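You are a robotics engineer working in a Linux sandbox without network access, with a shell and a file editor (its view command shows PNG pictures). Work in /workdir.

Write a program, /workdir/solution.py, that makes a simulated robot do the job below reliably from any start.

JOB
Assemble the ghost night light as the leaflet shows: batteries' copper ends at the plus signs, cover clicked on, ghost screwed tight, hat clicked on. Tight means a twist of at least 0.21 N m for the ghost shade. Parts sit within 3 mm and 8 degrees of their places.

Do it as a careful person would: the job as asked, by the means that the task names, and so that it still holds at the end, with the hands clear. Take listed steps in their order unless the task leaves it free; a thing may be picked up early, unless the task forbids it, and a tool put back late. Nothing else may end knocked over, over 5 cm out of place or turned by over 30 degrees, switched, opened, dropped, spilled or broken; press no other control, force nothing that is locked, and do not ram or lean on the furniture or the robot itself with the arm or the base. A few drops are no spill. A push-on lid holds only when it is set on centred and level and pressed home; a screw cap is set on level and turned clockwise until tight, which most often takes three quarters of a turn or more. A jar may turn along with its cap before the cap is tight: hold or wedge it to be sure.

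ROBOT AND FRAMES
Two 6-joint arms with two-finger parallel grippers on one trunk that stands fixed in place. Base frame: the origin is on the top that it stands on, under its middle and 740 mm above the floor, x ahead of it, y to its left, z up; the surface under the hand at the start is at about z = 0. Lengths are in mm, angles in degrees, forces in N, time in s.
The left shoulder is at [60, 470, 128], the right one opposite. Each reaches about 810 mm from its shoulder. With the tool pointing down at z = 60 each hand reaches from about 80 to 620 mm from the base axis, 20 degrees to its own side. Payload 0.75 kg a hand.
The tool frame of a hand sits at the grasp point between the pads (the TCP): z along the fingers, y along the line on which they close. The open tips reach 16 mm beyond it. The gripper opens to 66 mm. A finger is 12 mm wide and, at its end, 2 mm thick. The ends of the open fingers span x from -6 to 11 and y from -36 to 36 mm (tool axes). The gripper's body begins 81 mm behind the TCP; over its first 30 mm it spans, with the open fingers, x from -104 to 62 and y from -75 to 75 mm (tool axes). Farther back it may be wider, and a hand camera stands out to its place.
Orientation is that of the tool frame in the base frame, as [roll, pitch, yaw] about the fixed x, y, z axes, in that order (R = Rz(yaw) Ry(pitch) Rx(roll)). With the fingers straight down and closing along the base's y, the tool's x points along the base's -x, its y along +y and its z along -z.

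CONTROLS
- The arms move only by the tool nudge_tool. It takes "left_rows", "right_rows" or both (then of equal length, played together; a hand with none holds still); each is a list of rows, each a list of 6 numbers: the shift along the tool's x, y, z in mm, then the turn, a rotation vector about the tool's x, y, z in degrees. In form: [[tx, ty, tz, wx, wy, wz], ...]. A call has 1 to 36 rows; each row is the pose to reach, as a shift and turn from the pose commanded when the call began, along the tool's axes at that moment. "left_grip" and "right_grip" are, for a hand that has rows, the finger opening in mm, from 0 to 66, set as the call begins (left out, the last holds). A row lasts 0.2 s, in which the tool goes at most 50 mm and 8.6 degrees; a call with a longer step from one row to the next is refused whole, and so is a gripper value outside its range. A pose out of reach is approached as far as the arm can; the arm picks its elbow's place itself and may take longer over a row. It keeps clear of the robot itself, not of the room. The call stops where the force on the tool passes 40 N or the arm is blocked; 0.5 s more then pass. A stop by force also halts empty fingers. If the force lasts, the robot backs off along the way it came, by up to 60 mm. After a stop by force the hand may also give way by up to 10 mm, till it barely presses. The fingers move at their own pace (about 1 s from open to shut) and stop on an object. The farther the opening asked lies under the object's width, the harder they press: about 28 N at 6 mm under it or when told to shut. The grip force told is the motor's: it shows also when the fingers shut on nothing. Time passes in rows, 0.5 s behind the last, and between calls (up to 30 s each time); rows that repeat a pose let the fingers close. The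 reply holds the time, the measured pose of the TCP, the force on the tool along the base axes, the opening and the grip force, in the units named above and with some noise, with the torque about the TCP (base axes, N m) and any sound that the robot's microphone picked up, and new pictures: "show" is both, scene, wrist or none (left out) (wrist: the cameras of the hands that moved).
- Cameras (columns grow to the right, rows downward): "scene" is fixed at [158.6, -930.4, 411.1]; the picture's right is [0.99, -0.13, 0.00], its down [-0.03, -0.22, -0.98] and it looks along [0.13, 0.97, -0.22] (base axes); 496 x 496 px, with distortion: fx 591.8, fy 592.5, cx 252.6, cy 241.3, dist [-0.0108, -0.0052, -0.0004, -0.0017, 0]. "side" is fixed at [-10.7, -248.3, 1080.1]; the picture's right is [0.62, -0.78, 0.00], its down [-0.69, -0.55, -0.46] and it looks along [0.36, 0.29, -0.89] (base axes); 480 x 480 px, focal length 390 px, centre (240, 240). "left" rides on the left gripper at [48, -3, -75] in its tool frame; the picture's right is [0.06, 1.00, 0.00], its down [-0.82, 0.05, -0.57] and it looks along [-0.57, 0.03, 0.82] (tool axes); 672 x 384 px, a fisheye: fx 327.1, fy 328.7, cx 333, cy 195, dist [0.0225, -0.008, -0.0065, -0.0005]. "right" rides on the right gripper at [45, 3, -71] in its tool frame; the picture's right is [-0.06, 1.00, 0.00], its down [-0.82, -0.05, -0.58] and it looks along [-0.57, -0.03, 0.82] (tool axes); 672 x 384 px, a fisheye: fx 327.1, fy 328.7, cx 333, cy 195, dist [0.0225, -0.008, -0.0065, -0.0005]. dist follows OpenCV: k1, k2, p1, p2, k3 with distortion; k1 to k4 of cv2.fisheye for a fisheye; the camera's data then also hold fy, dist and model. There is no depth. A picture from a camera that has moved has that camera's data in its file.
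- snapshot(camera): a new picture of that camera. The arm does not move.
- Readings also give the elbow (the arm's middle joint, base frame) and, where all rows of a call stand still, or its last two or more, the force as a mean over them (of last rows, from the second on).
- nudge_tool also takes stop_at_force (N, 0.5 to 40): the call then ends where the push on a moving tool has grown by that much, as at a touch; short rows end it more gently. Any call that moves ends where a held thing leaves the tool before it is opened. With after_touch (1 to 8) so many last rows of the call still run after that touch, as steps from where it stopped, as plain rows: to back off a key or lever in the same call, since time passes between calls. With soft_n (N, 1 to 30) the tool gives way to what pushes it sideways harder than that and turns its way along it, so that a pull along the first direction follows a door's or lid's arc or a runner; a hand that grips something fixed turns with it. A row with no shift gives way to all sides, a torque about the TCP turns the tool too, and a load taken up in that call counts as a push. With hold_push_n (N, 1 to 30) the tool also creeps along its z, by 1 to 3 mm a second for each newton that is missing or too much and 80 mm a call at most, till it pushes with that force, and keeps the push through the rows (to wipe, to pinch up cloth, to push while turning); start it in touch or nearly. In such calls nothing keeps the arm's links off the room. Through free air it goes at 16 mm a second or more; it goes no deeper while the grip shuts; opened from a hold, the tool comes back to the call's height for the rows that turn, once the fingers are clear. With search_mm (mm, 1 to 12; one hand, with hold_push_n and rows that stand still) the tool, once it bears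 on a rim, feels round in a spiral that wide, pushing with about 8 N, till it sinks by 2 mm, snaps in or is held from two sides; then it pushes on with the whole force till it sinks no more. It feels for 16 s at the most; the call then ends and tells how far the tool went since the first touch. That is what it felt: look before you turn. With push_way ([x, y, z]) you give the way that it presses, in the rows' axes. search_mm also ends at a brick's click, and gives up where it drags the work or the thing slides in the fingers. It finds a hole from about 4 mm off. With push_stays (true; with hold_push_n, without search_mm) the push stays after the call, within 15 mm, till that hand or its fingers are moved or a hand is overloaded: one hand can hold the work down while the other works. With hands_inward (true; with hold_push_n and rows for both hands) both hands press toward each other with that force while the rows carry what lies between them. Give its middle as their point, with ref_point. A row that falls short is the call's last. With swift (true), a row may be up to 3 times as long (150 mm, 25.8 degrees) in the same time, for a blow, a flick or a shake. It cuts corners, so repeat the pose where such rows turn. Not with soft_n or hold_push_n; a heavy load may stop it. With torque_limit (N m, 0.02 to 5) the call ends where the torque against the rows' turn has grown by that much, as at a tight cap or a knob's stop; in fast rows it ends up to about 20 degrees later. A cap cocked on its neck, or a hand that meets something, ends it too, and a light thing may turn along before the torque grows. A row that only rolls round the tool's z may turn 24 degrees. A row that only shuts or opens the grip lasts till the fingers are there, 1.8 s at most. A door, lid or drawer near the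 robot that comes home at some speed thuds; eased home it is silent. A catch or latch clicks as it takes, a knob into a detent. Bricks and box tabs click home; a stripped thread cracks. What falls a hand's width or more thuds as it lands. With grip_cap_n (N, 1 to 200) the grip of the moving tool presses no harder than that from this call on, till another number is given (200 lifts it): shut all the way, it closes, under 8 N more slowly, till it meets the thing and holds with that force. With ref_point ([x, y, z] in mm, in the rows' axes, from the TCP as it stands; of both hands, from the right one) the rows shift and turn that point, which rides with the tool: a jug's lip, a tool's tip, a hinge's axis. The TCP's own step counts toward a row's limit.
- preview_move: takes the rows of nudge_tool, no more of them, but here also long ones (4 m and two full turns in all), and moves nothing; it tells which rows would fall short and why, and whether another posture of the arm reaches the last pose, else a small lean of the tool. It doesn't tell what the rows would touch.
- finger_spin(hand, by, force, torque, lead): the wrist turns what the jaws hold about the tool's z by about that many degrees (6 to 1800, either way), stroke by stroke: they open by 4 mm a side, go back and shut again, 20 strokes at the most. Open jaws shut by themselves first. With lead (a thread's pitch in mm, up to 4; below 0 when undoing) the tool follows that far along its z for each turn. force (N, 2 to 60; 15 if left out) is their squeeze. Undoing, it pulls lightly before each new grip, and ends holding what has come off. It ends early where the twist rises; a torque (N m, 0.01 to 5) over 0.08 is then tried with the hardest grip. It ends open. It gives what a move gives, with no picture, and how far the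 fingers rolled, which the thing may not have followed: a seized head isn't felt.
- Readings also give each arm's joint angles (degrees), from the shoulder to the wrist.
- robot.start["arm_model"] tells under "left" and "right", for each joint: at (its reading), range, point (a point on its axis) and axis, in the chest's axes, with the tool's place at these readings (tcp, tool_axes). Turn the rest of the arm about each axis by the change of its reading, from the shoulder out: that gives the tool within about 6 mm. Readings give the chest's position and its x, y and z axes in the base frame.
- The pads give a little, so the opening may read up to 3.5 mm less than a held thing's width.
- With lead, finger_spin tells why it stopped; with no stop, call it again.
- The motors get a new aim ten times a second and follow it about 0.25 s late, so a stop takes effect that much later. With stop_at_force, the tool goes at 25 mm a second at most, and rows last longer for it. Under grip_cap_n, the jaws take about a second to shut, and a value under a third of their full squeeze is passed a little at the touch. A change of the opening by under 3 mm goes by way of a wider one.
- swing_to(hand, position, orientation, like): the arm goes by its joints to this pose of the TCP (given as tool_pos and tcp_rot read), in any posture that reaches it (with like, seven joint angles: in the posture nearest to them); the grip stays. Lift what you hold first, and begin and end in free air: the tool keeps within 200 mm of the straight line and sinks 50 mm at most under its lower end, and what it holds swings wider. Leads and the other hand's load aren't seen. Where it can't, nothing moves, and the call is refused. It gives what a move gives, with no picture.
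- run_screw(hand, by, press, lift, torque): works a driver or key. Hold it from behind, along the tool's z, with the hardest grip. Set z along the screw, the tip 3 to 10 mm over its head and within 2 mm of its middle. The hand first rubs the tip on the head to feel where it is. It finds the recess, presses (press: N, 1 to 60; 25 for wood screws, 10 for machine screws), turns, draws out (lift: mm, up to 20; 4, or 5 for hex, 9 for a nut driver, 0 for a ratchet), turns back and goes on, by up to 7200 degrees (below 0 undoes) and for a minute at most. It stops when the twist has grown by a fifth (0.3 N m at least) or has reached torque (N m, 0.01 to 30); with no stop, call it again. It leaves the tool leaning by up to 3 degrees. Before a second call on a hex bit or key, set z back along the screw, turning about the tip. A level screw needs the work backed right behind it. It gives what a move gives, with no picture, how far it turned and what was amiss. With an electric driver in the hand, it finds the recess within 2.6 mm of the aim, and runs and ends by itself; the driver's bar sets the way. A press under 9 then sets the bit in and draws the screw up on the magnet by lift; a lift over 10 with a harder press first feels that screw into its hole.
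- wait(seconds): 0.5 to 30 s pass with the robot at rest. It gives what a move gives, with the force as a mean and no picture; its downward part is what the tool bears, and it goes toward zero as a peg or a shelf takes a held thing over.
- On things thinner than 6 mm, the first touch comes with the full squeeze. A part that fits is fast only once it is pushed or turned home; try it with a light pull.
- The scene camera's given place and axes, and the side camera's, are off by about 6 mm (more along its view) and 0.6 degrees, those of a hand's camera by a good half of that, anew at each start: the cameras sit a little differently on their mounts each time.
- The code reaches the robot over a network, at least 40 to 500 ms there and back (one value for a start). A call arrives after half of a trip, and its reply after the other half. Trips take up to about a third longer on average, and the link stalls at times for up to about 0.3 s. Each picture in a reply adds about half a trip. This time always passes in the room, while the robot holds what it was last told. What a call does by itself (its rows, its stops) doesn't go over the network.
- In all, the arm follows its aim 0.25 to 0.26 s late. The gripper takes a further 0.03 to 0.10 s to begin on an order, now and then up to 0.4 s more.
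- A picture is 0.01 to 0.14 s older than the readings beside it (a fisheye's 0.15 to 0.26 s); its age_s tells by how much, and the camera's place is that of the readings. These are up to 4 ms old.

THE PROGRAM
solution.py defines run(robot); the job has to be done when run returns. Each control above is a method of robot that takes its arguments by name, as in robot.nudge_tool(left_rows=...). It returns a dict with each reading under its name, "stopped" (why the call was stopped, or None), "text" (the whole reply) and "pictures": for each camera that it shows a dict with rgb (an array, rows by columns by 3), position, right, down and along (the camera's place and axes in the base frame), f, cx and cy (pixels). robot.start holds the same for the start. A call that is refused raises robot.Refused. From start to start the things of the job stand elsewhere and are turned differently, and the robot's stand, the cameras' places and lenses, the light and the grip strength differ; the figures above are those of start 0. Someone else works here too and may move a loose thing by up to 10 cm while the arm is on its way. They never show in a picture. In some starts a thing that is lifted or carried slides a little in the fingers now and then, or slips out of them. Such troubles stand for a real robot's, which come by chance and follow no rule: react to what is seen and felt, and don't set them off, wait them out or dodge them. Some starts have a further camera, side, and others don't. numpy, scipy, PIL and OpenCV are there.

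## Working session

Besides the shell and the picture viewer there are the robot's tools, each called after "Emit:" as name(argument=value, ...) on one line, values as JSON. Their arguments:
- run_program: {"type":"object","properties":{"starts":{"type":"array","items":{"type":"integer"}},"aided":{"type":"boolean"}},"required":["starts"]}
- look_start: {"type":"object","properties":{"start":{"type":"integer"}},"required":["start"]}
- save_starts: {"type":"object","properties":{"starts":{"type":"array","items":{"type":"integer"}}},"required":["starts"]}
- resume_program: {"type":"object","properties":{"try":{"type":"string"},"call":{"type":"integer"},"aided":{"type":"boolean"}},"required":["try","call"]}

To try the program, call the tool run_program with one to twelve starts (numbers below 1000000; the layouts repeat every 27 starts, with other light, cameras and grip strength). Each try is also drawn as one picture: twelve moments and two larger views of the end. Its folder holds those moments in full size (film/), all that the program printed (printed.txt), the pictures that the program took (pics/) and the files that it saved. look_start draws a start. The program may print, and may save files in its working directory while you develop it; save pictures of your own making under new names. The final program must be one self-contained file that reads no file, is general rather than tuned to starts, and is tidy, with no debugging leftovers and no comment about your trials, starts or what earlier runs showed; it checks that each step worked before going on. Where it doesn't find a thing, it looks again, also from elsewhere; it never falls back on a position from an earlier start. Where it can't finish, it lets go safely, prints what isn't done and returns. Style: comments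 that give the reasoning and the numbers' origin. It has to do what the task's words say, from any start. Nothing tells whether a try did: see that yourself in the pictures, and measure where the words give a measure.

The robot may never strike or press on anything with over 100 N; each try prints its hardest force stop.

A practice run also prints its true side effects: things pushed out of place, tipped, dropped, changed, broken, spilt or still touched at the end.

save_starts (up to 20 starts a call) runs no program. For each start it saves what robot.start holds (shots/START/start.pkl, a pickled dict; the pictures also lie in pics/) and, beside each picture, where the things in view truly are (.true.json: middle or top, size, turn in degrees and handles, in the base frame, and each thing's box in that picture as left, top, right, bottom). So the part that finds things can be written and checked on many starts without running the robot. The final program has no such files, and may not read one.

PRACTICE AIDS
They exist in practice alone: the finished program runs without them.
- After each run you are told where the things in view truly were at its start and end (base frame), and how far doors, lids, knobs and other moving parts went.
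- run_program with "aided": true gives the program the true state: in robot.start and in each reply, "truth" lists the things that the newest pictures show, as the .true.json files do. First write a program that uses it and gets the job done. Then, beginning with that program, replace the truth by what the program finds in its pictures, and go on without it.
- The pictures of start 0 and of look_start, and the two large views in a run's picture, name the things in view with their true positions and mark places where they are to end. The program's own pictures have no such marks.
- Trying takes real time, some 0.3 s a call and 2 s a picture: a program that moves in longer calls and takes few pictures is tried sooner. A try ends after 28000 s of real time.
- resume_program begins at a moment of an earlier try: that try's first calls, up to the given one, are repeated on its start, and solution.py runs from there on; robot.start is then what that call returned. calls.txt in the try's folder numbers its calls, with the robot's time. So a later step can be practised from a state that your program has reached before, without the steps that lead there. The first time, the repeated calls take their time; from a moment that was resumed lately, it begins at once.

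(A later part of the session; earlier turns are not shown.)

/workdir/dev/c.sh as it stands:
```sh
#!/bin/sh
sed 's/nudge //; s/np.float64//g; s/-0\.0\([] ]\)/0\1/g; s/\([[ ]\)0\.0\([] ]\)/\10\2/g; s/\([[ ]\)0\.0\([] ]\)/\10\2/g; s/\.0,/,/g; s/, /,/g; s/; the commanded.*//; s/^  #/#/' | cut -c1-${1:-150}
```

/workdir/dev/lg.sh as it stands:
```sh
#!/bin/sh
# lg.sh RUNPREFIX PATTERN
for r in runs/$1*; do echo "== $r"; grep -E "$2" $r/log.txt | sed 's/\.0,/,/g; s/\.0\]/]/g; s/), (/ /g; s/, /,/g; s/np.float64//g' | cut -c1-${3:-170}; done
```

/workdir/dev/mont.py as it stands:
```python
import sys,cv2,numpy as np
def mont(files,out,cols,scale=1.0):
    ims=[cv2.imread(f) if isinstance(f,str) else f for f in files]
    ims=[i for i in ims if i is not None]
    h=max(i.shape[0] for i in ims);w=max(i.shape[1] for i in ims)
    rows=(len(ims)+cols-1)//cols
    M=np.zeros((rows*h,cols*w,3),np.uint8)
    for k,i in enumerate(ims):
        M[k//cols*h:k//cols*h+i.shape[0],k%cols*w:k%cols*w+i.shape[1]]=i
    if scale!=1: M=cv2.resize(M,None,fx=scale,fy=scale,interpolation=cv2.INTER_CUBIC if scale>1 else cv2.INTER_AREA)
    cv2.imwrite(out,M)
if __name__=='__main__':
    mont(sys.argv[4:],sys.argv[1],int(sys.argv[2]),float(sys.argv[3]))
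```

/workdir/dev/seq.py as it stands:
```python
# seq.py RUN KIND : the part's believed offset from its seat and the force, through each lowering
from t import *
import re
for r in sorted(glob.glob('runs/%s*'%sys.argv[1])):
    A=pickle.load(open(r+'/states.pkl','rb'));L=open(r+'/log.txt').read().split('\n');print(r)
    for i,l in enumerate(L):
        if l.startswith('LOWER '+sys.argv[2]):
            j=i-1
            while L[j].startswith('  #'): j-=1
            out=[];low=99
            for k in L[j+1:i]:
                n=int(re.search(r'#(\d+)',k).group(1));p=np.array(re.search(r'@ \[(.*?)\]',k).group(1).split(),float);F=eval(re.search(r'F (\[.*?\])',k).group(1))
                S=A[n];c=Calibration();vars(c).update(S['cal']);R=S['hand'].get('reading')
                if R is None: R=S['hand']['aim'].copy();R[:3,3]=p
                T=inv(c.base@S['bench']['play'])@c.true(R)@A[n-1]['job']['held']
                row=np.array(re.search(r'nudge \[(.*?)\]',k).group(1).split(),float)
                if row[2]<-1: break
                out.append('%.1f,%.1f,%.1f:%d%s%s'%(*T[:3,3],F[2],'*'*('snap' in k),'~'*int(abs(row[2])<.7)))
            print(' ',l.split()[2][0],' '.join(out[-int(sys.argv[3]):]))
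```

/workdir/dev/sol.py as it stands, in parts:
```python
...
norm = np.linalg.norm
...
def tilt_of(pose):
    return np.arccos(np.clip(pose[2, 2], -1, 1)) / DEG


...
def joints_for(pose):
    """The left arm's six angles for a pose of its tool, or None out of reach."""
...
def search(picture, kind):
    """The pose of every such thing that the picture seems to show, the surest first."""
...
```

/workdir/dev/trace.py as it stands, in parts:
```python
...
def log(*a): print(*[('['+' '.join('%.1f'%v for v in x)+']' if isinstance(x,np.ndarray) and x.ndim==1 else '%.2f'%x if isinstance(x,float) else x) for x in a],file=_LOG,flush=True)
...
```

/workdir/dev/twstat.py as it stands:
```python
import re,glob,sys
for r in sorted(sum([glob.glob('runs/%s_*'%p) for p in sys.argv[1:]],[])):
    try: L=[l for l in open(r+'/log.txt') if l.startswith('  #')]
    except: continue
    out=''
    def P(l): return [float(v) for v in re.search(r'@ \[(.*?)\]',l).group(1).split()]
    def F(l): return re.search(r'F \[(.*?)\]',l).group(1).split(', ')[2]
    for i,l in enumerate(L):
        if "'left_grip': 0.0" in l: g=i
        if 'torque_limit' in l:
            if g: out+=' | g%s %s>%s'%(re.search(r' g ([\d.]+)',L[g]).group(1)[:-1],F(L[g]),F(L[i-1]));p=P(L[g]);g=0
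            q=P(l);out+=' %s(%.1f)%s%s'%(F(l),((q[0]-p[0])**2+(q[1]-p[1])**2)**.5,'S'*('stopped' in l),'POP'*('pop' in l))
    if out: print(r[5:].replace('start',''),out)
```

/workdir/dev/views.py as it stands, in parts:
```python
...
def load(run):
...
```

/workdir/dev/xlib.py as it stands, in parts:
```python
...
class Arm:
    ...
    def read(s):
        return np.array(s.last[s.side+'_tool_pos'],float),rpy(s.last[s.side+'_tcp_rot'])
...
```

```bash
cd /workdir; dev/lg.sh 045 'TROUBLE|LOCATE|UNSEEN|pop|REST|twist True' 130
```

```text
== runs/045_start38
TROUBLE in fetch the battery isn't where it was
LOCATE #34 battery [465.4 273.9 5.9] t0 a-146 []
TROUBLE in close_cover the cover didn't snap on
twist True (43,1.25,0.265) False 713.22 []
== runs/045_start39
TROUBLE in close_cover the cover didn't snap on
  #255 t445 nudge [-0.0 0.0 0.5 -0.0 -0.0 43] {'torque_limit': 0.265} @ [363.4 183.9 93.7] F [-2,1,0] M [-22,-40,-7] g 52.40 stopp
twist True (43,1.25,0.265) True 721.19 []
TROUBLE in put_hat stopped in row 6 (left hand): the held thing left the tool; the commanded pose is now the measured one
LOCATE #301 hat [410.7 47.6 22.2] t0 a-93 []
== runs/045_start40
TROUBLE in close_cover the cover didn't snap on
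  #242 t340 nudge [0.0 0.0 0.5 -0.0 -0.0 43] {'torque_limit': 0.265} @ [358.6 171.4 95] F [2,-3,4] M [23,19,0] g 52.10 stopped in 
twist True (43,1.25,0.265) True 722.07 []
== runs/045_start41
TROUBLE in close_cover the cover didn't snap on
  #276 t497 nudge [-14.4 4.2 6.1 -1.0 -0.3 -1.9]  @ [359.5 184.1 93.7] F [15,-20,10] M [5,16,-25] g 52.60  {'heard': 'pop'}
twist True (43,1.25,0.265) True 709.18 []
== runs/045_start42
twist True (43,1.25,0.265) False 711.11 []
== runs/045_start43
TROUBLE in close_cover the cover didn't snap on
twist True (43,1.25,0.265) False 711.78 []
== runs/045_start44
REST battery [243.6 148.8 14.2] tool tilt 0 part tilt 0 [60.2 15.2 113.6 -0.0 51.2 0.2]
TROUBLE in insert_battery the battery didn't snap in
LOCATE #127 battery [241.7 146.1 6.1] t1 a120 []
twist True (43,1.25,0.265) False 710.85 []
== runs/045_start45
REST battery [352.0 42.3 17.8] tool tilt 0 part tilt 0 [55.7 39.4 70.9 0.0 69.7 -4.3]
TROUBLE in insert_battery the battery didn't snap in
LOCATE #136 battery [353.6 40.4 5.2] t2 a-61 []
TROUBLE in close_cover the cover didn't snap on
TROUBLE in set_ghost stopped in row 33 (left hand): the held thing left the tool; the commanded pose is now the measured one
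LOCATE #287 ghost [458.9 572.7 18.9] t100 a92 []
TROUBLE in fetch stopped in row 13 (left hand): the arm was blocked; the commanded pose is now the measured one
LOCATE #302 ghost [458.9 571.9 19.3] t100 a92 []
TROUBLE in fetch stopped in row 12 (left hand): the arm was blocked (hand on something outside); the commanded pose is now the mea
LOCATE #317 ghost [458.9 572.3 19.2] t101 a92 []
TROUBLE in fetch stopped in row 12 (left hand): the force on the tool passed its limit at 40 N (the readings are from after the st
LOCATE #332 ghost [458.8 571.7 19.6] t100 a92 []
TROUBLE in fetch stopped in row 12 (left hand): the force on the tool passed its limit at 40 N (the readings are from after the st
LOCATE #347 ghost [459.0 572.4 19] t100 a92 []
TROUBLE in fetch stopped in row 12 (left hand): the arm was blocked (hand on something outside); the commanded pose is now the mea
LOCATE #362 ghost [455.2 555.9 28.2] t96 a95 []
TROUBLE in fetch stopped in row 13 (left hand): the force on the tool passed its limit at 40 N (the readings are from after the st
LOCATE #377 ghost [459.3 572.4 19.1] t101 a92 []
TROUBLE in fetch stopped in row 12 (left hand): the force on the tool passed its limit at 40 N (the readings are from after the st
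LOCATE #392 ghost [459.1 572.8 18.8] t100 a92 []
TROUBLE in fetch stopped in row 12 (left hand): the arm was blocked; the commanded pose is now the measured one
LOCATE #407 ghost [459.2 572.6 19] t100 a92 []
TROUBLE in fetch stopped in row 12 (left hand): the arm was blocked; the commanded pose is now the measured one
== runs/045_start46
twist True (43,1.25,0.265) False 710.26 []
== runs/045_start47
REST battery [175.1 203.6 17.8] tool tilt 0 part tilt 0 [66.6 2.6 131.1 -0.0 46.3 6.6]
TROUBLE in insert_battery the battery didn't snap in
LOCATE #75 battery [171.1 203.3 4.7] t1 a120 []
REST battery [175.1 203.6 17.1] tool tilt 0 part tilt 0 [66.6 2.7 131.1 -0.0 46.1 6.6]
TROUBLE in insert_battery the battery didn't snap in
LOCATE #131 battery [171.6 204.1 5] t0 a120 []
twist True (43,1.25,0.265) False 709.29 []
```

View /workdir/runs/045_start45/film.png

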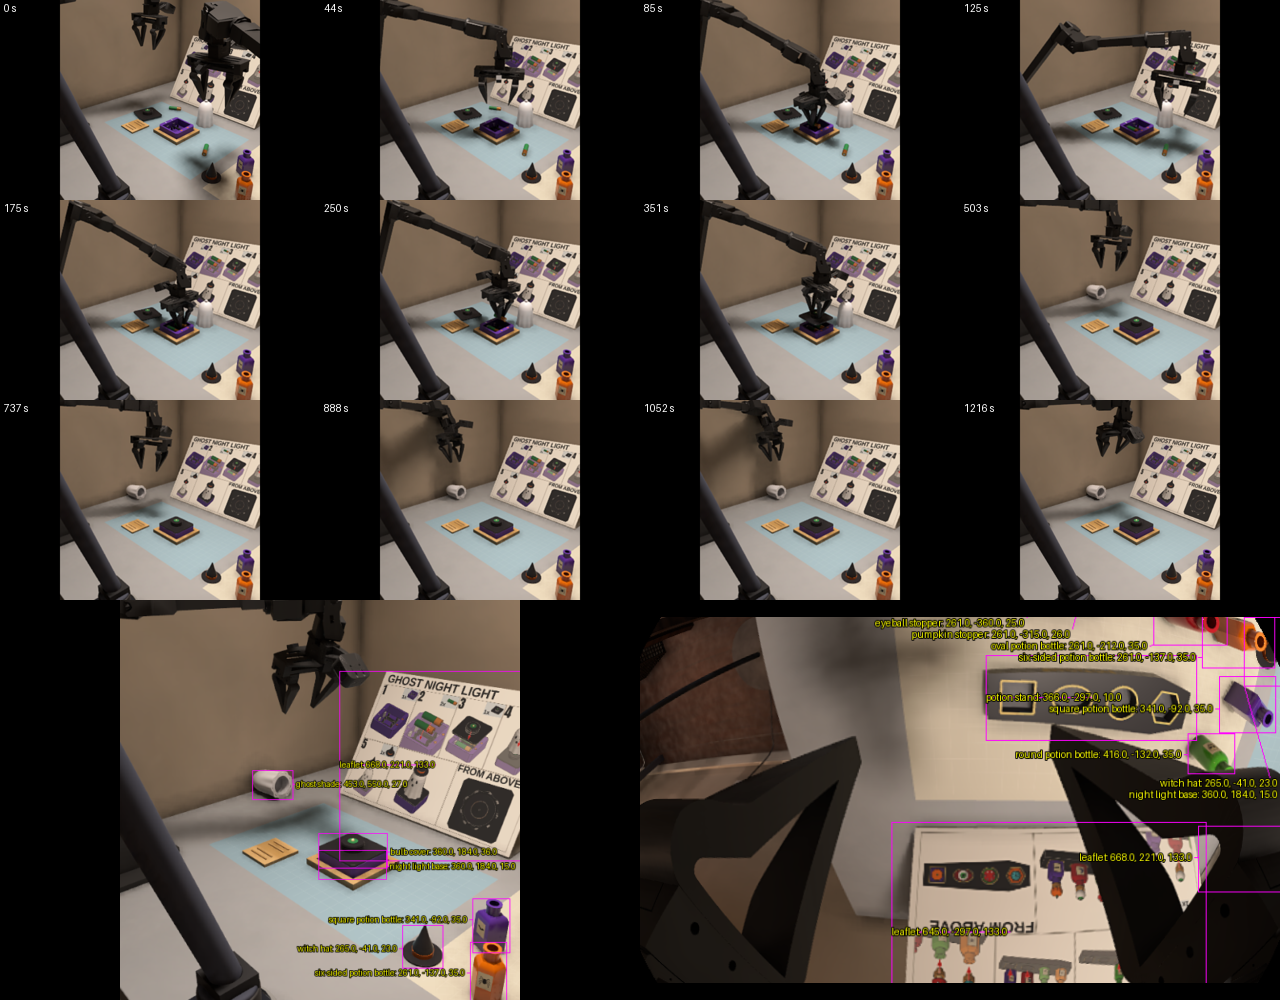

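```bash
cd /workdir && grep -n "TROUBLE in set_ghost" -B8 -A40 runs/045_start45/log.txt | grep -vE "^[0-9]+-base" | cut -d- -f2- | dev/c.sh 190 | head -50
```

```text
#259 t405 [0.2 -1.1 10.2 1.0 0.2 -0.1]  @ [483.5 158.0 68.3] F [3,-2,4] M [16,39,0] g 65.90  
#260 t406 [0 0.7 2.3 -0.2 0 -0.3]  @ [483.4 157.9 64.8] F [-1,1,4] M [23,30,-6] g 65.90  
#261 t407 [0 0.8 0 -0.2 0 0.1]  @ [482.5 156.4 64.6] F [-3,2,3] M [28,25,-3] g 65.90  
#262 t408 [1.0 -0.7 0 0.2 0.3 0.2]  @ [483.8 156.8 63.4] F [2,-1,5] M [15,38,2] g 65.90  
spot 51 GHOST [0.1 0.1 0.2 -0.1 0 -0.1] z 1.18 m 0.72 s 1.00 
#264 t411 [0 0 0 0 0 0] {'grip_cap_n': 200,'left_grip': 0.0} @ [483.7 156.8 62.9] F [7,-4,7] M [26,25,-2] g 51.50  
FETCHED ghost [0.6 0 -62.2 0.1 0 -168.2] []
#265 t419 [-121.9 -31.1 -86.6 1.3 1.3 -134.7]  @ [362.3 181.9 147.8] F [-2,2,-1] M [-20,-22,1] g 0.00 stopped in row 33 (left hand): the held thing left the tool
311:TROUBLE in set_ghost stopped in row 33 (left hand): the held thing left the tool
#266 t422 [81.9 -14.0 -103.2 7.9 19.1 -40.1] {'left_grip': 66.0} @ [297.0 226.9 245.3] F [5,-4,-2] M [5,-8,-3] g 65.60  
#268 t433 [-80.8 -37.7 13.7 -2.5 -14.8 9.6] {'left_grip': 66.0} @ [363.0 190.0 213.2] F [-4,4,0] M [31,24,0] g 65.60  
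#270 t444 [-25.5 -34.7 -20.7 -12.0 6.1 79.4] {'left_grip': 66.0} @ [384.7 149.8 232.4] F [-15,16,-10] M [-29,-22,-3] g 65.60  
#272 t456 [75.7 -71.6 17.0 -17.4 -1.5 87.9] {'left_grip': 66.0} @ [316.3 226.5 224.2] F [9,-10,6] M [33,22,6] g 65.60  
#274 t468 [81.4 -129.5 -9.4 24.6 9.3 -86.7] {'left_grip': 66.0} @ [394.7 356.3 248.0] F [-12,5,-7] M [-26,-28,-18] g 65.60  
#276 t479 [-264.7 -57.1 -57.7 11.8 -15.2 -48.4] {'left_grip': 66.0} @ [334.6 91.3 215.0] F [-12,16,-8] M [-18,-23,0] g 65.60  
#278 t490 [127.2 -54.6 -15.0 -8.6 9.9 49.1] {'left_grip': 66.0} @ [206.3 128.2 233.3] F [7,-16,4] M [-39,-8,-6] g 65.60  
#280 t503 [184.6 158.6 72.4 18.7 -8.9 -103.6] {'left_grip': 66.0} @ [363.3 326.9 212.2] F [-8,2,-3] M [9,6,-6] g 65.60  
#282 t516 [148.7 40.1 -22.5 -27.4 15.5 101.8] {'left_grip': 66.0} @ [216.1 327.5 246.9] F [7,-7,3] M [-36,-10,-5] g 65.60  
#284 t528 [-134.1 22.9 -18.2 -21.1 -16.4 77.5] {'left_grip': 66.0} @ [232.1 202.4 212.2] F [-5,10,-5] M [39,14,3] g 65.60  
#286 t543 [86.6 -143.1 -8.1 -15.6 4.7 119.2] {'left_grip': 66.0} @ [297.2 356.1 219.3] F [4,-3,0] M [1,-40,10] g 65.60  
LOCATE #287 ghost [458.9 572.7 18.9] t100 a92 []
GRASP ghost [-87.6 36.0 66.0] cost 56.83
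#288 t555 [-344.2 -50.2 50.8 34.3 -15.5 155.2] {'left_grip': 66.0} @ [373.8 491.5 205.9] F [4,0,2] M [12,-3,-3] g 65.60 stopped in row 13 (left hand): the arm was blocked
TROUBLE in fetch stopped in row 13 (left hand): the arm was blocked
#289 t559 [56.0 -140.0 47.1 -14.4 -4.6 -78.6] {'left_grip': 66.0} @ [298.3 354.8 216.4] F [7,-2,-1] M [-16,-20,-2] g 65.60  
#291 t570 [0.3 -75.1 10.9 -7.6 -4.5 54.4] {'left_grip': 66.0} @ [364.6 326.1 209.6] F [-11,5,-7] M [-19,-34,7] g 65.60  
#293 t584 [-32.5 22.0 -42.0 -24.6 12.4 102.4] {'left_grip': 66.0} @ [393.6 356.7 247.0] F [-7,3,-4] M [-18,-11,-4] g 65.60  
#295 t597 [1.3 -139.0 45.2 -2.7 -15.8 81.8] {'left_grip': 66.0} @ [257.4 374.6 206.4] F [10,-5,4] M [23,26,7] g 65.60  
#297 t607 [-52.7 33.7 -38.5 5.8 18.2 -81.7] {'left_grip': 66.0} @ [214.0 328.6 246.8] F [-4,8,-7] M [-42,-14,-13] g 65.60  
#299 t619 [-89.4 81.2 -46.6 34.5 -4.9 -82.8] {'left_grip': 66.0} @ [295.1 227.9 250.4] F [-11,8,-7] M [-9,-25,5] g 65.60  
#301 t630 [-80.8 -37.7 13.7 -2.5 -14.8 9.6] {'left_grip': 66.0} @ [364.5 190.2 208.6] F [-11,11,-5] M [21,32,0] g 65.60  
LOCATE #302 ghost [458.9 571.9 19.3] t100 a92 []
GRASP ghost [-87.7 36.0 66.0] cost 56.90
#303 t643 [-18.5 465.4 96.8 18.4 -36.7 76.4] {'left_grip': 66.0} @ [425.3 491.1 198.8] F [4,1,3] M [-21,33,-16] g 65.60 stopped in row 12 (left hand): the arm was blocked (hand on something 
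TROUBLE in fetch stopped in row 12 (left hand): the arm was blocked (hand on something outside)
#304 t648 [-66.1 -172.2 41.7 -18.1 3.9 -134.6] {'left_grip': 66.0} @ [297.9 352.9 216.7] F [8,-1,1] M [-20,-25,-1] g 65.60  
#306 t659 [0.3 -75.1 10.9 -7.6 -4.5 54.4] {'left_grip': 66.0} @ [364.1 325.8 208.6] F [-11,4,-6] M [-23,-23,2] g 65.60  
#308 t670 [-32.5 22.0 -42.0 -24.6 12.4 102.4] {'left_grip': 66.0} @ [394.4 358.1 247.4] F [-11,7,-7] M [-27,-22,-9] g 65.60  
#310 t680 [1.3 -139.0 45.2 -2.7 -15.8 81.8] {'left_grip': 66.0} @ [257.5 374.5 204.7] F [10,-6,5] M [28,26,6] g 65.60  
#312 t689 [-52.7 33.7 -38.5 5.8 18.2 -81.7] {'left_grip': 66.0} @ [213.6 331.2 245.2] F [-4,7,-7] M [-38,-9,-9] g 65.60  
#314 t700 [-89.4 81.2 -46.6 34.5 -4.9 -82.8] {'left_grip': 66.0} @ [293.2 228.7 249.1] F [-7,6,-4] M [3,-9,-3] g 65.60  
#316 t709 [-80.8 -37.7 13.7 -2.5 -14.8 9.6] {'left_grip': 66.0} @ [361.8 190.1 209.4] F [-10,9,-4] M [22,35,0] g 65.60  
LOCATE #317 ghost [458.9 572.3 19.2] t101 a92 []
GRASP ghost [-88.0 36.0 66.0] cost 57.35
#318 t722 [-18.8 466.0 96.8 18.5 -36.6 76.8] {'left_grip': 66.0} @ [427.6 491.8 197.3] F [8,2,4] M [-22,28,-18] g 65.60 stopped in row 12 (left hand): the force on the tool passed its limit 
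TROUBLE in fetch stopped in row 12 (left hand): the force on the tool passed its limit at 40 N (the readings are from after the stop)
#319 t727 [-66.8 -175.0 39.0 -17.8 4.5 -134.7] {'left_grip': 66.0} @ [297.7 354.4 218.6] F [10,-1,1] M [-15,-30,4] g 65.60  
#321 t737 [0.3 -75.1 10.9 -7.6 -4.5 54.4] {'left_grip': 66.0} @ [363.1 326.1 210.4] F [-12,4,-6] M [-26,-30,7] g 65.60  
#323 t749 [-32.5 22.0 -42.0 -24.6 12.4 102.4] {'left_grip': 66.0} @ [392.6 356.7 248.1] F [-10,8,-7] M [-25,-30,-12] g 65.60  
```

```bash
cd /workdir && for s in 39 40 41; do echo == $s; grep -E "^twist True" -B9 runs/045_start$s/log.txt | sed -E 's/stopped in (row [0-9]+).*one/STOP \1/' | dev/c.sh 170; done; ./py dev/twstat.py 045 | cut -c1-250
```

```text
== 39
#248 t425 [0 0 0 0 0 0] {'grip_cap_n': 200,'left_grip': 66.0} @ [363.3 182.8 95.2] F [0,1,-1] M [-9,-5,-2] g 66.00  
#249 t427 [0 0 0 0 0 -37.4]  @ [363.7 183.6 94.2] F [6,-6,4] M [23,28,3] g 66.00  
#250 t428 [-0.4 -1.2 0 0.5 0 3.9]  @ [364.8 184.7 94.3] F [-4,3,-2] M [-31,-20,5] g 66.00  
#251 t430 [0 0 0 0 0 0] {'grip_cap_n': 200,'left_grip': 0.0} @ [363.5 184.3 94.4] F [-6,3,0] M [-40,-11,1] g 52.40  
#252 t431 [0.1 0.1 2.0 0 0 0]  @ [363.5 184.3 94.3] F [0,-1,4] M [21,37,1] g 52.40  
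#253 t433 [0.1 0.1 2.0 0 0 0]  @ [363.5 184.3 94.2] F [2,-4,9] M [25,31,5] g 52.40  
#254 t434 [0.1 0.1 2.0 0 0 0]  @ [363.4 184.2 94.1] F [2,-6,14] M [34,33,11] g 52.40  
#255 t445 [0 0 0.5 0 0 43.0] {'torque_limit': 0.265} @ [363.4 183.9 93.7] F [-2,1,0] M [-22,-40,-7] g 52.40 STOP row 34 {'heard': 'pop'}
#256 t446 [-2.4 -0.3 6.1 -0.1 -0.3 -0.7]  @ [363.3 183.6 93.3] F [4,-7,8] M [4,-3,-1] g 52.40  
twist True (43,1.25,0.265) True 721.19 []
== 40
#235 t321 [0 0 0 0 0 0] {'grip_cap_n': 200,'left_grip': 66.0} @ [359.4 174.4 95.9] F [1,-1,1] M [-13,-12,-4] g 66.00  
#236 t322 [0 0 0 0 0 -42.5]  @ [359.6 174.8 95.8] F [4,-4,4] M [20,32,-1] g 66.00  
#237 t323 [1.5 0.3 0 -0.4 0.6 6.0]  @ [359.1 174.1 95.6] F [-3,2,2] M [36,21,3] g 66.00  
#238 t324 [0.9 -0.7 0 0.2 0.3 0.5]  @ [360.1 173.1 95.3] F [-1,1,2] M [26,24,3] g 66.00  
#239 t326 [0 0 0 0 0 0] {'grip_cap_n': 200,'left_grip': 0.0} @ [360.0 171.6 95.6] F [4,-5,6] M [17,45,4] g 52.10  
#240 t327 [-0.1 0.1 2.0 0 0 0]  @ [360.0 171.6 95.6] F [2,-4,6] M [30,48,8] g 52.10  
#241 t328 [-0.1 0.1 2.0 0 0 0]  @ [360.0 171.5 95.5] F [4,-6,13] M [37,68,4] g 52.10  
#242 t340 [0 0 0.5 0 0 43.0] {'torque_limit': 0.265} @ [358.6 171.4 95.0] F [2,-3,4] M [23,19,0] g 52.10 STOP row 34 {'heard': 'pop'}
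#243 t340 [-1.2 -0.9 3.9 -0.1 0.1 -0.8]  @ [358.8 171.4 94.9] F [-1,-2,6] M [48,22,-5] g 52.10  
twist True (43,1.25,0.265) True 722.07 []
== 41
#268 t478 [1.9 0.8 0 -0.2 0.6 2.0]  @ [359.5 180.5 93.8] F [1,-1,3] M [34,21,1] g 65.90  
#269 t480 [-0.2 -0.8 0 0.2 -0.1 0.1]  @ [359.8 180.8 93.6] F [2,-2,2] M [22,29,4] g 65.90  
#270 t481 [-0.1 -0.4 0 0.1 0 -0.1]  @ [359.9 181.0 93.5] F [0,0,1] M [27,11,1] g 65.90  
#271 t483 [0 0 0 0 0 0] {'grip_cap_n': 200,'left_grip': 0.0} @ [359.9 181.0 93.4] F [-1,-1,2] M [20,7,1] g 52.60  
#272 t484 [0 0.1 2.0 0 0 0]  @ [360.0 181.0 93.4] F [-4,3,2] M [20,6,1] g 52.60  
#273 t486 [0 0.1 2.0 0 0 0]  @ [360.4 180.7 93.5] F [-1,0,9] M [48,42,3] g 52.60  
#274 t487 [0 0.1 2.0 0 0 0]  @ [360.4 180.5 93.4] F [3,-4,16] M [49,48,2] g 52.60  
#275 t495 [0 0 0.5 0 0 43.0] {'torque_limit': 0.265} @ [360.9 180.3 93.2] F [-3,2,0] M [-34,-26,-8] g 52.60 STOP row 22 
#276 t497 [-14.4 4.2 6.1 -1.0 -0.3 -1.9]  @ [359.5 184.1 93.7] F [15,-20,10] M [5,16,-25] g 52.60  {'heard': 'pop'}
twist True (43,1.25,0.265) True 709.18 []
045_38  | g52.1 0>0 0(0.7) 3(0.9) | g51.6 2>2 3(0.5) 3(0.2) | g51.6 3>3 3(0.1) | g51.6 2>18 1(1.3)S
045_39  | g51.7 2>2 2(1.5) 5(0.6) | g52.4 8>8 0(0.5) 3(0.1) | g53.0 5>5 1(0.3) | g52.4 0>14 0(0.4)SPOP
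045_40  | g51.8 3>3 5(0.8) 3(0.5) | g53.0 3>3 4(0.2) 5(0.4) | g53.0 0>0 6(0.4) | g52.1 6>13 4(1.4)SPOP
045_41  | g52.6 0>0 5(1.6) 0(0.9) | g52.8 1>1 6(2.3) 1(1.9) | g53.0 3>3 0(1.6) | g52.6 2>16 0(1.2)S
045_42  | g51.5 2>2 2(0.2) 2(0.3) | g52.1 5>5 0(0.1) 0(0.4) | g52.8 2>2 1(0.1) | g52.1 6>13 0(0.2)S
045_43  | g51.4 2>2 0(1.1) 0(0.8) | g52.8 1>1 3(0.8) 2(0.9) | g52.8 0>0 3(0.9) | g52.1 1>14 -2(0.2)S
045_44  | g52.8 2>2 4(0.7) 8(0.6) | g53.2 5>5 3(1.0) 6(0.6) | g53.1 0>0 2(0.9) | g52.4 3>12 -1(1.6)S
045_46  | g51.5 1>1 2(1.0) 1(0.4) | g52.3 1>1 4(0.9) 0(0.7) | g53.0 2>2 1(0.3) | g52.3 3>12 -1(1.7)S
045_47  | g53.1 0>0 5(2.0) 2(0.4) | g53.1 0>0 2(0.1) 1(0.4) | g53.1 0>0 0(0.5) | g52.2 0>12 -1(1.2)S
```

```bash
cd /workdir && ./py dev/seq.py 045_start4[457] battery 9 | cut -c1-220; ls shots | tr '\n' ' '
```

```text
runs/045_start44
  T -14.1,-2.1,28.6:9 -13.7,-2.2,26.4:9 -14.0,-1.5,24.0:10 -14.0,-0.3,22.9:12 -13.8,-0.4,22.6:14 -13.6,-0.7,21.7:14 -13.6,-0.6,20.6:18 -13.6,-1.0,18.7:17 -13.4,-1.3,16.9:18*
  F 15.3,-1.7,29.9:11 15.7,-1.8,29.5:9 15.9,-1.4,28.0:11 15.9,-1.0,24.7:10 16.2,-1.0,23.6:12 16.3,-1.0,23.4:15 16.6,-1.2,23.2:19 16.8,-1.3,23.2:21 17.1,-1.6,22.8:24
  T 15.7,-1.2,28.1:11 16.1,-1.7,26.7:10 16.4,-1.5,25.2:12 16.6,-1.4,23.2:12 16.7,-0.8,22.0:13 17.1,-1.0,21.0:17 17.2,-1.2,20.2:17 17.2,-1.0,18.2:16 17.3,-1.2,16.0:17*
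runs/045_start45
  T -15.8,-0.2,32.7:5 -15.5,-0.8,29.0:5 -15.2,-1.2,28.2:7 -14.9,-1.0,27.8:8 -14.1,-0.1,24.0:7 -14.7,0.1,23.1:8 -15.3,0.0,21.3:10 -15.2,-0.1,19.3:10 -15.5,0.2,18.3:12*
  F 15.3,-1.3,25.9:7 15.7,-1.6,25.4:9 16.2,-2.0,24.9:11 16.5,-1.9,24.1:11 16.9,-1.8,23.2:13 17.0,-2.0,23.0:17 17.0,-2.3,22.8:19 16.5,-2.6,21.7:18 16.4,-2.6,21.3:23
  T 15.8,-1.7,29.9:5 14.7,-0.7,27.2:5 14.7,-0.1,26.5:8 15.0,0.0,26.2:9 15.6,0.4,25.7:12 16.1,0.9,24.5:10 16.0,1.7,20.5:10 15.4,1.5,18.9:11 15.5,1.4,16.8:13*
runs/045_start47
  F -15.0,-1.7,29.9:9 -14.5,-1.9,27.7:11 -14.6,-2.0,26.5:10 -14.1,-2.2,24.1:10 -14.2,-2.4,22.4:11 -14.0,-2.5,22.1:15 -13.4,-2.7,21.8:18 -13.3,-2.8,21.7:19 -13.1,-2.9,21.4:23
  F -15.5,-2.0,28.6:10 -15.0,-2.3,27.9:10 -14.9,-2.3,26.3:11 -14.8,-2.4,24.3:11 -14.3,-2.5,22.4:11 -14.2,-2.5,21.9:16 -13.9,-2.8,21.8:19 -13.4,-3.1,21.8:21 -12.9,-2.9,21.7:25
  T -14.7,-1.3,28.1:11 -14.6,-1.5,26.7:11 -14.6,-1.5,24.4:11 -13.8,0.4,22.2:12 -13.6,0.2,21.8:15 -13.5,-0.0,21.2:16 -13.6,0.1,19.9:14 -13.5,-0.3,17.5:15 -13.5,-0.3,15.5:16*
  T 14.8,-1.3,28.4:5 15.0,-1.1,27.3:6 14.9,-1.3,25.0:6 15.0,-2.1,23.3:6 15.3,-2.0,22.4:7 15.2,-1.9,22.1:9 15.5,-2.0,21.4:10 15.4,-1.9,19.7:10 15.6,-1.7,17.8:10*
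0 1 10 11 12 13 14 15 16 17 18 19 2 20 21 22 23 24 25 26 27 28 29 3 4 5 6 7 8 9 
```

```bash
cd /workdir && cat > dev/aimlag.py <<'EOF'
from t import *
import re
for r in sorted(glob.glob('runs/%s*'%sys.argv[1])):
    A=pickle.load(open(r+'/states.pkl','rb'));L=open(r+'/log.txt').read().split('\n');D=[];Fz=[]
    for k in L:
        if not k.startswith('  #') or 'nudge' not in k: continue
        n=int(re.search(r'#(\d+)',k).group(1));p=np.array(re.search(r'@ \[(.*?)\]',k).group(1).split(),float);F=eval(re.search(r'F (\[.*?\])',k).group(1))
        if n in A and n-1 in A:
            D.append((n,*(A[n]['hand']['aim'][:3,3]-p)))
            d=A[n]['hand']['aim'][:3,3]-A[n-1]['hand']['aim'][:3,3]
            if -45<d[2]<-8 and norm(d[:2])<-d[2] and p[2]<200: Fz.append(F[2])
    D=np.array(D);print(r[5:],' '.join('%d:%.0f,%.0f'%(c[0,0],*np.median(c[:,1:3],0)) for c in np.array_split(D,10)),'| Fz',*Fz)
    if len(sys.argv)>2: print(D[:int(sys.argv[2])].round())
EOF
./py dev/aimlag.py 04[05]
```

```text
040_start30 1:-1,-1 53:-3,-2 95:-4,-1 137:-1,-1 173:-2,-1 209:-1,-1 244:-1,-1 285:-1,-1 323:-1,-1 362:-1,0 | Fz 6 6 6 0 7 7 7 5 6 7 8 6 6 -1 -1 5 2 -2 2 8 7 7 8 7 7 6 4
040_start31 1:-2,-0 42:-2,-0 67:-2,-1 95:-2,-1 124:-1,-1 151:-1,-0 176:-1,-1 203:-0,0 225:-1,-1 253:-1,1 | Fz 6 6 6 4 6 7 7 17 4 6 6 6 6 3 -5 -1 2 6 6 6 7 2 3
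040_start32 1:-2,-0 41:-3,0 64:-2,-0 98:-4,0 123:-2,-1 152:-2,-1 182:-2,-0 209:-3,-1 231:-1,-0 257:-0,0 | Fz -2 2 2 -2 4 5 5 6 5 3 6 6 6 5 6 6 6 6 4 4 6 6 5 2 3
040_start33 1:-2,0 54:-2,-1 98:-1,0 140:-1,1 177:-1,0 214:-1,0 250:-0,-1 290:-0,-0 332:0,0 367:-1,1 | Fz 6 6 7 4 6 6 6 2 6 6 6 6 6 5 2 4 6 0 7 7 6 4 6 6 7 6 5 5 7 6
040_start34 1:-1,0 43:-1,1 68:-2,0 98:-1,-0 124:-2,1 151:-2,1 182:-1,-0 210:-1,-0 233:-1,-1 262:-1,0 | Fz 6 6 3 6 5 4 4 3 6 5 7 5 3 4 6 7 7 7 7 4
040_start35 1:-1,-1 40:-2,0 65:-1,-1 97:-2,0 120:-2,-1 150:-1,-1 180:-1,-0 209:-0,1 231:-1,-0 258:-2,0 | Fz 0 5 4 4 5 2 6 6 6 5 6 7 6 4 3 2 6 6 6 4 3
040_start36 1:-1,0 42:-3,1 65:-2,-1 97:-3,1 120:-3,0 150:-2,-0 180:-2,-1 207:-1,-1 229:-2,-0 256:-1,1 | Fz 5 6 5 2 1 5 4 5 5 6 5 4 6 2 6 5 6 5 4 7 6 5 4
040_start37 1:-3,0 50:-2,-1 90:-3,0 126:-2,1 161:-2,1 194:-1,1 227:-1,0 266:-2,0 302:-2,0 333:-1,1 | Fz 7 6 6 6 6 -2 0 4 5 1 7 7 6 6 5 6 3 -4 2 7 7 7 6 6 5
045_start38 1:-1,-1 50:-2,-1 79:-2,-1 115:-1,-2 149:-2,-1 178:-2,-1 210:-1,-1 243:-2,-2 269:-1,-2 300:-1,-0 | Fz 5 7 6 6 3 7 7 2 5 7 5 2 4 7 7 6 6 7 7 5 5 4 5
045_start39 1:-2,2 48:-2,1 86:-2,0 118:-1,2 151:-2,1 185:-0,0 216:-0,2 249:0,0 277:-0,-0 314:-1,3 | Fz 7 6 5 5 6 6 6 4 3 6 6 5 6 1 0 4 7 6 6 6 5 6 5 6 6 2
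045_start40 1:-1,0 44:-2,-1 75:-2,-1 104:-2,1 135:-2,0 162:-1,-0 195:-0,-0 225:-0,-0 250:-0,1 279:0,1 | Fz 6 6 4 5 6 6 4 5 6 6 5 6 4 -2 5 0 5 6 7 5 5 5 5 4
045_start41 1:-2,-0 48:-5,13 85:-5,16 121:-5,14 157:-5,14 190:-4,15 223:-3,14 257:-3,13 286:-1,-1 318:-1,0 | Fz -2 -2 5 7 5 7 6 6 5 6 3 6 7 6 6 6 0 3 3 0 3 7 6 7 7 6 7 6 4 5
045_start42 1:-2,0 41:-3,-2 65:-3,-1 94:-2,-1 122:-0,-1 150:-1,0 172:-1,-0 198:-1,-0 219:-1,1 245:0,1 | Fz 6 6 4 5 2 6 5 4 5 6 5 5 5 -5 3 5 5 7 6 2
045_start43 1:-1,0 44:-2,0 73:-3,-1 103:-1,-0 135:-2,0 162:-1,1 195:-1,0 222:-1,-0 250:0,-0 278:-0,1 | Fz 6 6 6 3 6 6 5 2 4 6 7 7 1 6 5 5 4 5 6 5 3 7 6 6
045_start44 1:-2,-0 47:-2,-1 81:-2,-0 112:-1,-2 150:-3,-1 182:-3,-1 217:-3,-1 249:-3,-2 282:-2,-1 312:-1,0 | Fz 7 7 4 6 6 6 5 5 5 5 7 5 6 6 6 6 5 7 6 3 7 6 7 6 6 3
045_start45 1:-2,-0 48:-2,-2 84:-2,1 115:-0,-1 151:-2,-0 183:-1,1 219:-1,0 252:-1,0 303:0,0 357:0,0 | Fz 5 5 -2 3 5 6 2 5 6 -2 2 4 1 6 6 5 3 0 5 4
045_start46 1:-1,-0 41:-3,-1 63:-2,-0 94:-2,-2 120:-1,-0 145:-0,0 175:-1,-1 202:-0,-1 224:0,-1 249:-0,1 | Fz 5 5 2 5 5 4 5 5 4 1 5 6 3 -1 6 6 6 4 7 5 6
045_start47 1:-3,1 52:-2,-1 95:-3,-0 128:-3,0 171:-2,1 213:-1,0 253:-1,-0 294:-1,-0 332:-2,-0 365:-0,1 | Fz 7 6 6 6 6 6 8 6 6 6 4 7 7 7 6 6 5 6 5 5 6 6 6 6 1 2 2 6 6 7 6 6 4
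```

```bash
cd /workdir && ./py dev/aimlag.py 045_start41 34 | tail -22 | tr -s ' ' | tr '\n' ' '; echo; grep -E "^  #(2[2-9]|3[0-9]|4[0-2]) |GRASP" runs/045_start41/log.txt | head -14 | dev/c.sh 170; cat src/40_kin.py
```

```text
 [24. -1. -0. 8.]  [25. -2. 1. 8.]  [27. -2. -5. 3.]  [28. -1. -5. 3.]  [30. -2. -1. -0.]  [31. -2. -2. 5.]  [33. -3. 0. -1.]  [34. -3. 1. 1.]  [36. -3. -2. 1.]  [37. -3. -0. 1.]  [38. -3. 1. 1.]  [39. -3. -1. 2.]  [40. -3. -2. 2.]  [41. -2. -3. 2.]  [42. -3. -2. 2.]  [44. -3. -2. 2.]  [45. 0. 7. 4.]  [46. -1. 11. -0.]  [48. -6. 15. -6.]  [50. -6. 13. -5.]  [51. -6. 13. -6.]  [52. -6. 14. -5.]] 
GRASP battery [112.0 0 32.0] cost -1.50
#22 t59 [-39.8 25.4 42.5 0.8 1.8 37.1]  @ [65.9 128.4 138.4] F [0,-2,6] M [34,2,12] g 65.90  
#24 t68 [-4.0 -41.8 10.9 -12.8 14.0 94.5]  @ [105.6 147.1 126.7] F [2,-16,2] M [20,1,-7] g 65.90  
#25 t72 [-15.4 2.8 -0.6 -4.7 5.1 -95.5]  @ [120.9 152.6 126.3] F [3,-13,-2] M [-33,-27,-4] g 65.90  {'left hand out of reach,approached as far as the arm can': 'row 13 (r
#27 t80 [7.1 12.8 49.5 11.1 2.4 -95.2] {'left_grip': 32.0} @ [105.6 137.5 86.8] F [-2,14,-2] M [-13,6,5] g 32.00  
#28 t84 [-7.5 3.7 16.7 4.0 0.9 95.5]  @ [99.7 129.7 70.4] F [-1,13,-2] M [-35,8,5] g 32.00  
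#30 t87 [4.7 4.1 31.7 -1.2 -0.4 -3.0]  @ [99.3 119.7 42.0] F [-1,0,5] M [40,-4,-5] g 32.00  
#31 t88 [-5.6 -1.4 -0.1 -0.3 -0.3 -0.5]  @ [98.9 126.5 36.3] F [1,-10,2] M [42,-6,-7] g 32.00  
#33 t91 [2.4 1.5 11.7 -0.1 0.7 0.2]  @ [99.3 121.7 30.9] F [-1,-2,7] M [38,-10,-3] g 32.00  
#34 t92 [-3.7 -0.6 -0.1 0.3 -0.8 0.3]  @ [98.8 124.5 29.2] F [1,-3,4] M [-39,4,3] g 32.00  
#36 t94 [0.8 0.9 10.8 0.3 -0.4 0.2]  @ [97.5 126.1 18.0] F [0,4,5] M [33,7,7] g 32.00  
#37 t96 [1.3 -0.4 0 0.1 0.4 -0.1]  @ [98.6 123.5 17.9] F [0,-3,3] M [-2,6,1] g 32.00  
#38 t97 [-1.5 -0.3 0 0.1 -0.4 -0.2]  @ [98.7 124.0 17.7] F [0,-2,2] M [-37,-3,-5] g 32.00  
#39 t98 [-1.1 0 0 0 -0.3 -0.2]  @ [97.9 126.3 17.5] F [0,1,1] M [-39,-11,-2] g 32.00  
# ---------------------------------------------------------------- kinematics
# The links' lengths and the shoulder joint's zero are those of robot.start["arm_model"].

UPPER_ARM, FOREARM, HAND, SHOULDER_ZERO = 306.0, 300.0, 200.0, 11.23
SHOULDER = np.array([60.0, 470.0, 128.0])
JOINT_LOW = np.array([-175, -104, 2, -175, -105, -175])
JOINT_HIGH = np.array([175, 70, 178, 175, 126, 175])


def tool_pose(place, heading, lean=0.0):
    """Fingers down at a place, the camera looking toward `heading`; a lean above 0
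    points the fingers that way too."""
    return shift(place) @ turn(Z * heading) @ turn(Y * (180 - lean))


def upper_arm_angle(wrist):
    """From the vertical, in radians, for the wrist's place from the shoulder."""
    reach = norm(wrist)
    return np.arccos(wrist[2] / reach) - np.arccos((UPPER_ARM**2 + reach**2 - FOREARM**2) / (2 * UPPER_ARM * reach))


def joints_for(pose):
    """The left arm's six angles for a pose of its tool, or None out of reach."""
    wrist = carry(pose, -HAND * Z) - SHOULDER
    reach = norm(wrist)
    if not 100 < reach < UPPER_ARM + FOREARM:
        return None
    upper = upper_arm_angle(wrist)
    elbow = np.arccos((reach**2 - UPPER_ARM**2 - FOREARM**2) / (2 * UPPER_ARM * FOREARM))
    rest = inv(turn(Z * bearing(wrist)) @ turn(Y * (upper + elbow) / DEG)) @ pose
    return np.array([-bearing(wrist), upper / DEG - SHOULDER_ZERO, elbow / DEG + SHOULDER_ZERO,
                     -bearing(rest[:, 2]), tilt_of(rest), -bearing(rest[2, :2] * (-1, 1))])


def reachable(pose):
    """Within the joints' ranges, and clear of the stretched elbow and the straight
    wrist, where the arm steers badly."""
    joints = joints_for(pose)
    return (joints is not None and (joints > JOINT_LOW + 7).all() and (joints < JOINT_HIGH - 7).all()
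            and joints[2] > 34 and joints[4] > 15 and abs(joints[3]) < 80)


def within_reach(pose, slack=0.0, ahead=0.0):
    """The pose, leaned as far as the arm needs about the point `ahead` of its TCP. The wrist gets
    597 mm from the shoulder, and a row beyond that would shift the pose from which the next rows count.
    With the wrist near, the elbow swings back toward the wall, which it meets 42 mm left of the shoulder."""
    axis = np.cross(unit((pose[:3, 3] - SHOULDER) * (1, 1, 0)), Z)
    pose = pose @ shift(0, 0, ahead)
    for _ in range(120):
        wrist = carry(pose, -(HAND + ahead) * Z) - SHOULDER
        too_far = norm(wrist) > 585 + slack
        if not too_far and UPPER_ARM * np.sin(upper_arm_angle(wrist)) * min(unit(wrist[:2])[1], 0) < 20 + slack:
            break
        pose = moved(pose, np.r_[0, 0, 0, axis * (0.5 if too_far else -0.5)])
    return pose @ shift(0, 0, -ahead)


class Calibration:
    """Where the tool truly is for a reading. Each link of the chain may be a little off
    (joint zeros, the foot's place and tilt, lengths); every sight of the night light's
    base, which stays where it is, tells more about by how much."""

    # Index of the step's entry (0-2 shifts, 3-5 turns), nominal value, joint, its sign, spread.
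    CHAIN = [(0, SHOULDER[0], 0, 0, 3.0), (1, SHOULDER[1], 0, 0, 3.0), (2, SHOULDER[2], 0, 0, 3.0),
             (3, 0, 0, 0, 0.4), (4, 0, 0, 0, 0.4), (5, 0, 0, -1, 0.7),
             (4, SHOULDER_ZERO, 1, 1, 0.6), (2, UPPER_ARM, 0, 0, 1.5),
             (4, -SHOULDER_ZERO, 2, 1, 0.6), (2, FOREARM, 0, 0, 1.5),
             (5, 0, 3, -1, 2.5), (4, 0, 4, 1, 2.5), (5, 0, 5, -1, 2.5), (2, HAND, 0, 0, 1.0),
             (0, 0, 0, 0, 0.6), (1, 0, 0, 0, 0.6), (3, 0, 0, 0, 0.2), (4, 0, 0, 0, 0.2)]
    SPREAD = np.array([link[4] for link in CHAIN] + [50, 50, 20])
    # What such a chain leaves unexplained, in mm and degrees.
    LEFT_OVER = np.diag(np.square([0.5, 0.5, 0.5, 0.15, 0.15, 0.15]))

    def __init__(self):
        self.errors = np.zeros(len(self.SPREAD))
        self.sights = []
        self.first_base = None

    @property
    def base(self):
        x, y, yaw = self.errors[-3:]
        return self.first_base @ shift(x, y, 0) @ turn(Z * yaw)

    def _frames(self, joints):
        frames = [np.eye(4)]
        for (entry, value, joint, sign, _), error in zip(self.CHAIN, self.errors):
            frames.append(frames[-1] @ from_step(np.eye(6)[entry] * (value + sign * joints[joint] + error)))
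        return frames[1:]

    def true(self, reading):
        joints = joints_for(reading)
        return reading if joints is None else self._frames(joints)[-1]

    def reading(self, true):
        guess = true
        for _ in range(3):
            guess = guess @ inv(self.true(guess)) @ true
        return guess

    def learn(self, reading, base_in_tool, weight):
        joints = joints_for(reading)
        if joints is None:
            return
        if self.first_base is None:
            self.first_base = level(self.true(reading) @ base_in_tool, 0)
        self.sights.append((joints, base_in_tool, inv(inv(weight + 1e-6 * np.eye(6)) + self.LEFT_OVER)))
        for _ in range(3 if len(self.sights) < 8 else 1):
            normal = np.diag(self.SPREAD ** -2.0)
            pull = -normal @ self.errors
            to_base = inv(self.base)
            for joints, seen, weight in self.sights:
                frames = to_base @ np.array(self._frames(joints))
                miss = to_step(frames[-1] @ seen)
                rates = np.zeros((6, len(self.errors)))
                for i, (frame, (entry, *_)) in enumerate(zip(frames, self.CHAIN)):
                    axis = frame[:3, entry % 3]
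                    rates[:, i] = np.r_[axis, 0, 0, 0] if entry < 3 else np.r_[np.cross(frame[:3, 3], axis) * DEG, axis]
                rates[(0, 1, 5), (-3, -2, -1)] = -1
                # Once there are enough sights, one that disagrees with the rest counts less.
                if len(self.sights) > 4:
                    weight = weight / np.sqrt(1 + miss @ weight @ miss / 20)
                normal += rates.T @ weight @ rates
                pull -= rates.T @ weight @ miss
            self.errors += np.linalg.solve(normal, pull)


def level(pose, height):
    """The upright pose at that height with the same place and yaw."""
    return shift(pose[:2, 3], height) @ turn(Z * bearing(pose[:, 0]))
```

```bash
cd /workdir && grep -E "^  #(25|44|45|46|48) " runs/045_start41/log.txt | cut -c1-600; grep -lE "out of reach" runs/0[34]*/log.txt; cat > /tmp/a.py <<'EOF'
from t import *
A=pickle.load(open('runs/045_start41/states.pkl','rb'))
for n in (21,22,24,25,27,28,30,31,33,36,44,45,46,48): print(n,A[n]['hand']['aim'][:3,3].round(),joints_for(A[n]['hand']['aim']).round(),round(180-tilt_of(A[n]['hand']['aim'])))
EOF
./py /tmp/a.py
```

```text
  #25 t72 nudge [-15.4 2.8 -0.6 -4.7 5.1 -95.5]  @ [120.9 152.6 126.3] F [3, -13, -2] M [-33, -27, -4] g 65.90  {'left hand out of reach, approached as far as the arm can': 'row 13 (row 13: joint 6 at its end (1 is at the shoulder); short by 1.0 mm and 3.0 degrees)'}
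  #44 t105 nudge [0.0 0.0 0.0 0.0 0.0 0.0] {'grip_cap_n': 200, 'left_grip': 0.0} @ [98.5 123.5 17.0] F [-1, -2, 6] M [33, -6, -3] g 13.00  
  #45 t113 nudge [34.7 -187.8 -53.9 0.6 -2.3 113.5]  @ [281.6 154.8 70.6] F [-6, 8, -5] M [-28, -20, -6] g 13.00  
  #46 t117 nudge [-63.1 16.3 2.8 -0.2 -0.1 -88.2]  @ [346.5 166.4 75.2] F [-11, 11, -1] M [-9, -1, 0] g 13.00  
  #48 t120 nudge [-11.1 2.5 16.4 -0.9 -0.0 -3.6]  @ [349.8 174.4 64.5] F [2, -3, 7] M [33, 19, -4] g 13.00  
runs/045_start41/log.txt
21 [101. 132. 189.] [  91.   -5.  105.  -14.   78. -118.] 14
22 [ 65. 129. 136.] [  98.   -2.  112.  -17.   69. -145.] 16
24 [105. 147. 135.] [ 81.  -9. 119.   2.  60.  94.] 10
25 [119. 153. 134.] [ 74. -10. 121.  11.  60. 179.] 13
27 [104. 133.  89.] [ 82.   0. 117.   1.  59. -73.] 4
28 [ 99. 125.  73.] [  85.    5.  115.   -2.   59. -165.] 2
30 [ 97. 119.  42.] [  84.    9.  116.   -1.   54. -163.] 1
31 [ 97. 125.  42.] [  84.    8.  118.   -0.   54. -163.] 1
33 [ 96. 122.  30.] [  84.   10.  118.   -0.   51. -163.] 1
36 [ 95. 124.  19.] [  84.   11.  119.   -1.   50. -163.] 0
44 [ 96. 122.  19.] [  84.   11.  119.   -1.   50. -162.] 1
45 [282. 162.  75.] [ 55.  10. 107.  -3.  62.  56.] 2
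46 [346. 178.  75.] [ 47.  15. 100.  -2.  64. 135.] 2
48 [344. 189.  58.] [ 45.  15. 104.  -2.  61. 137.] 2
```

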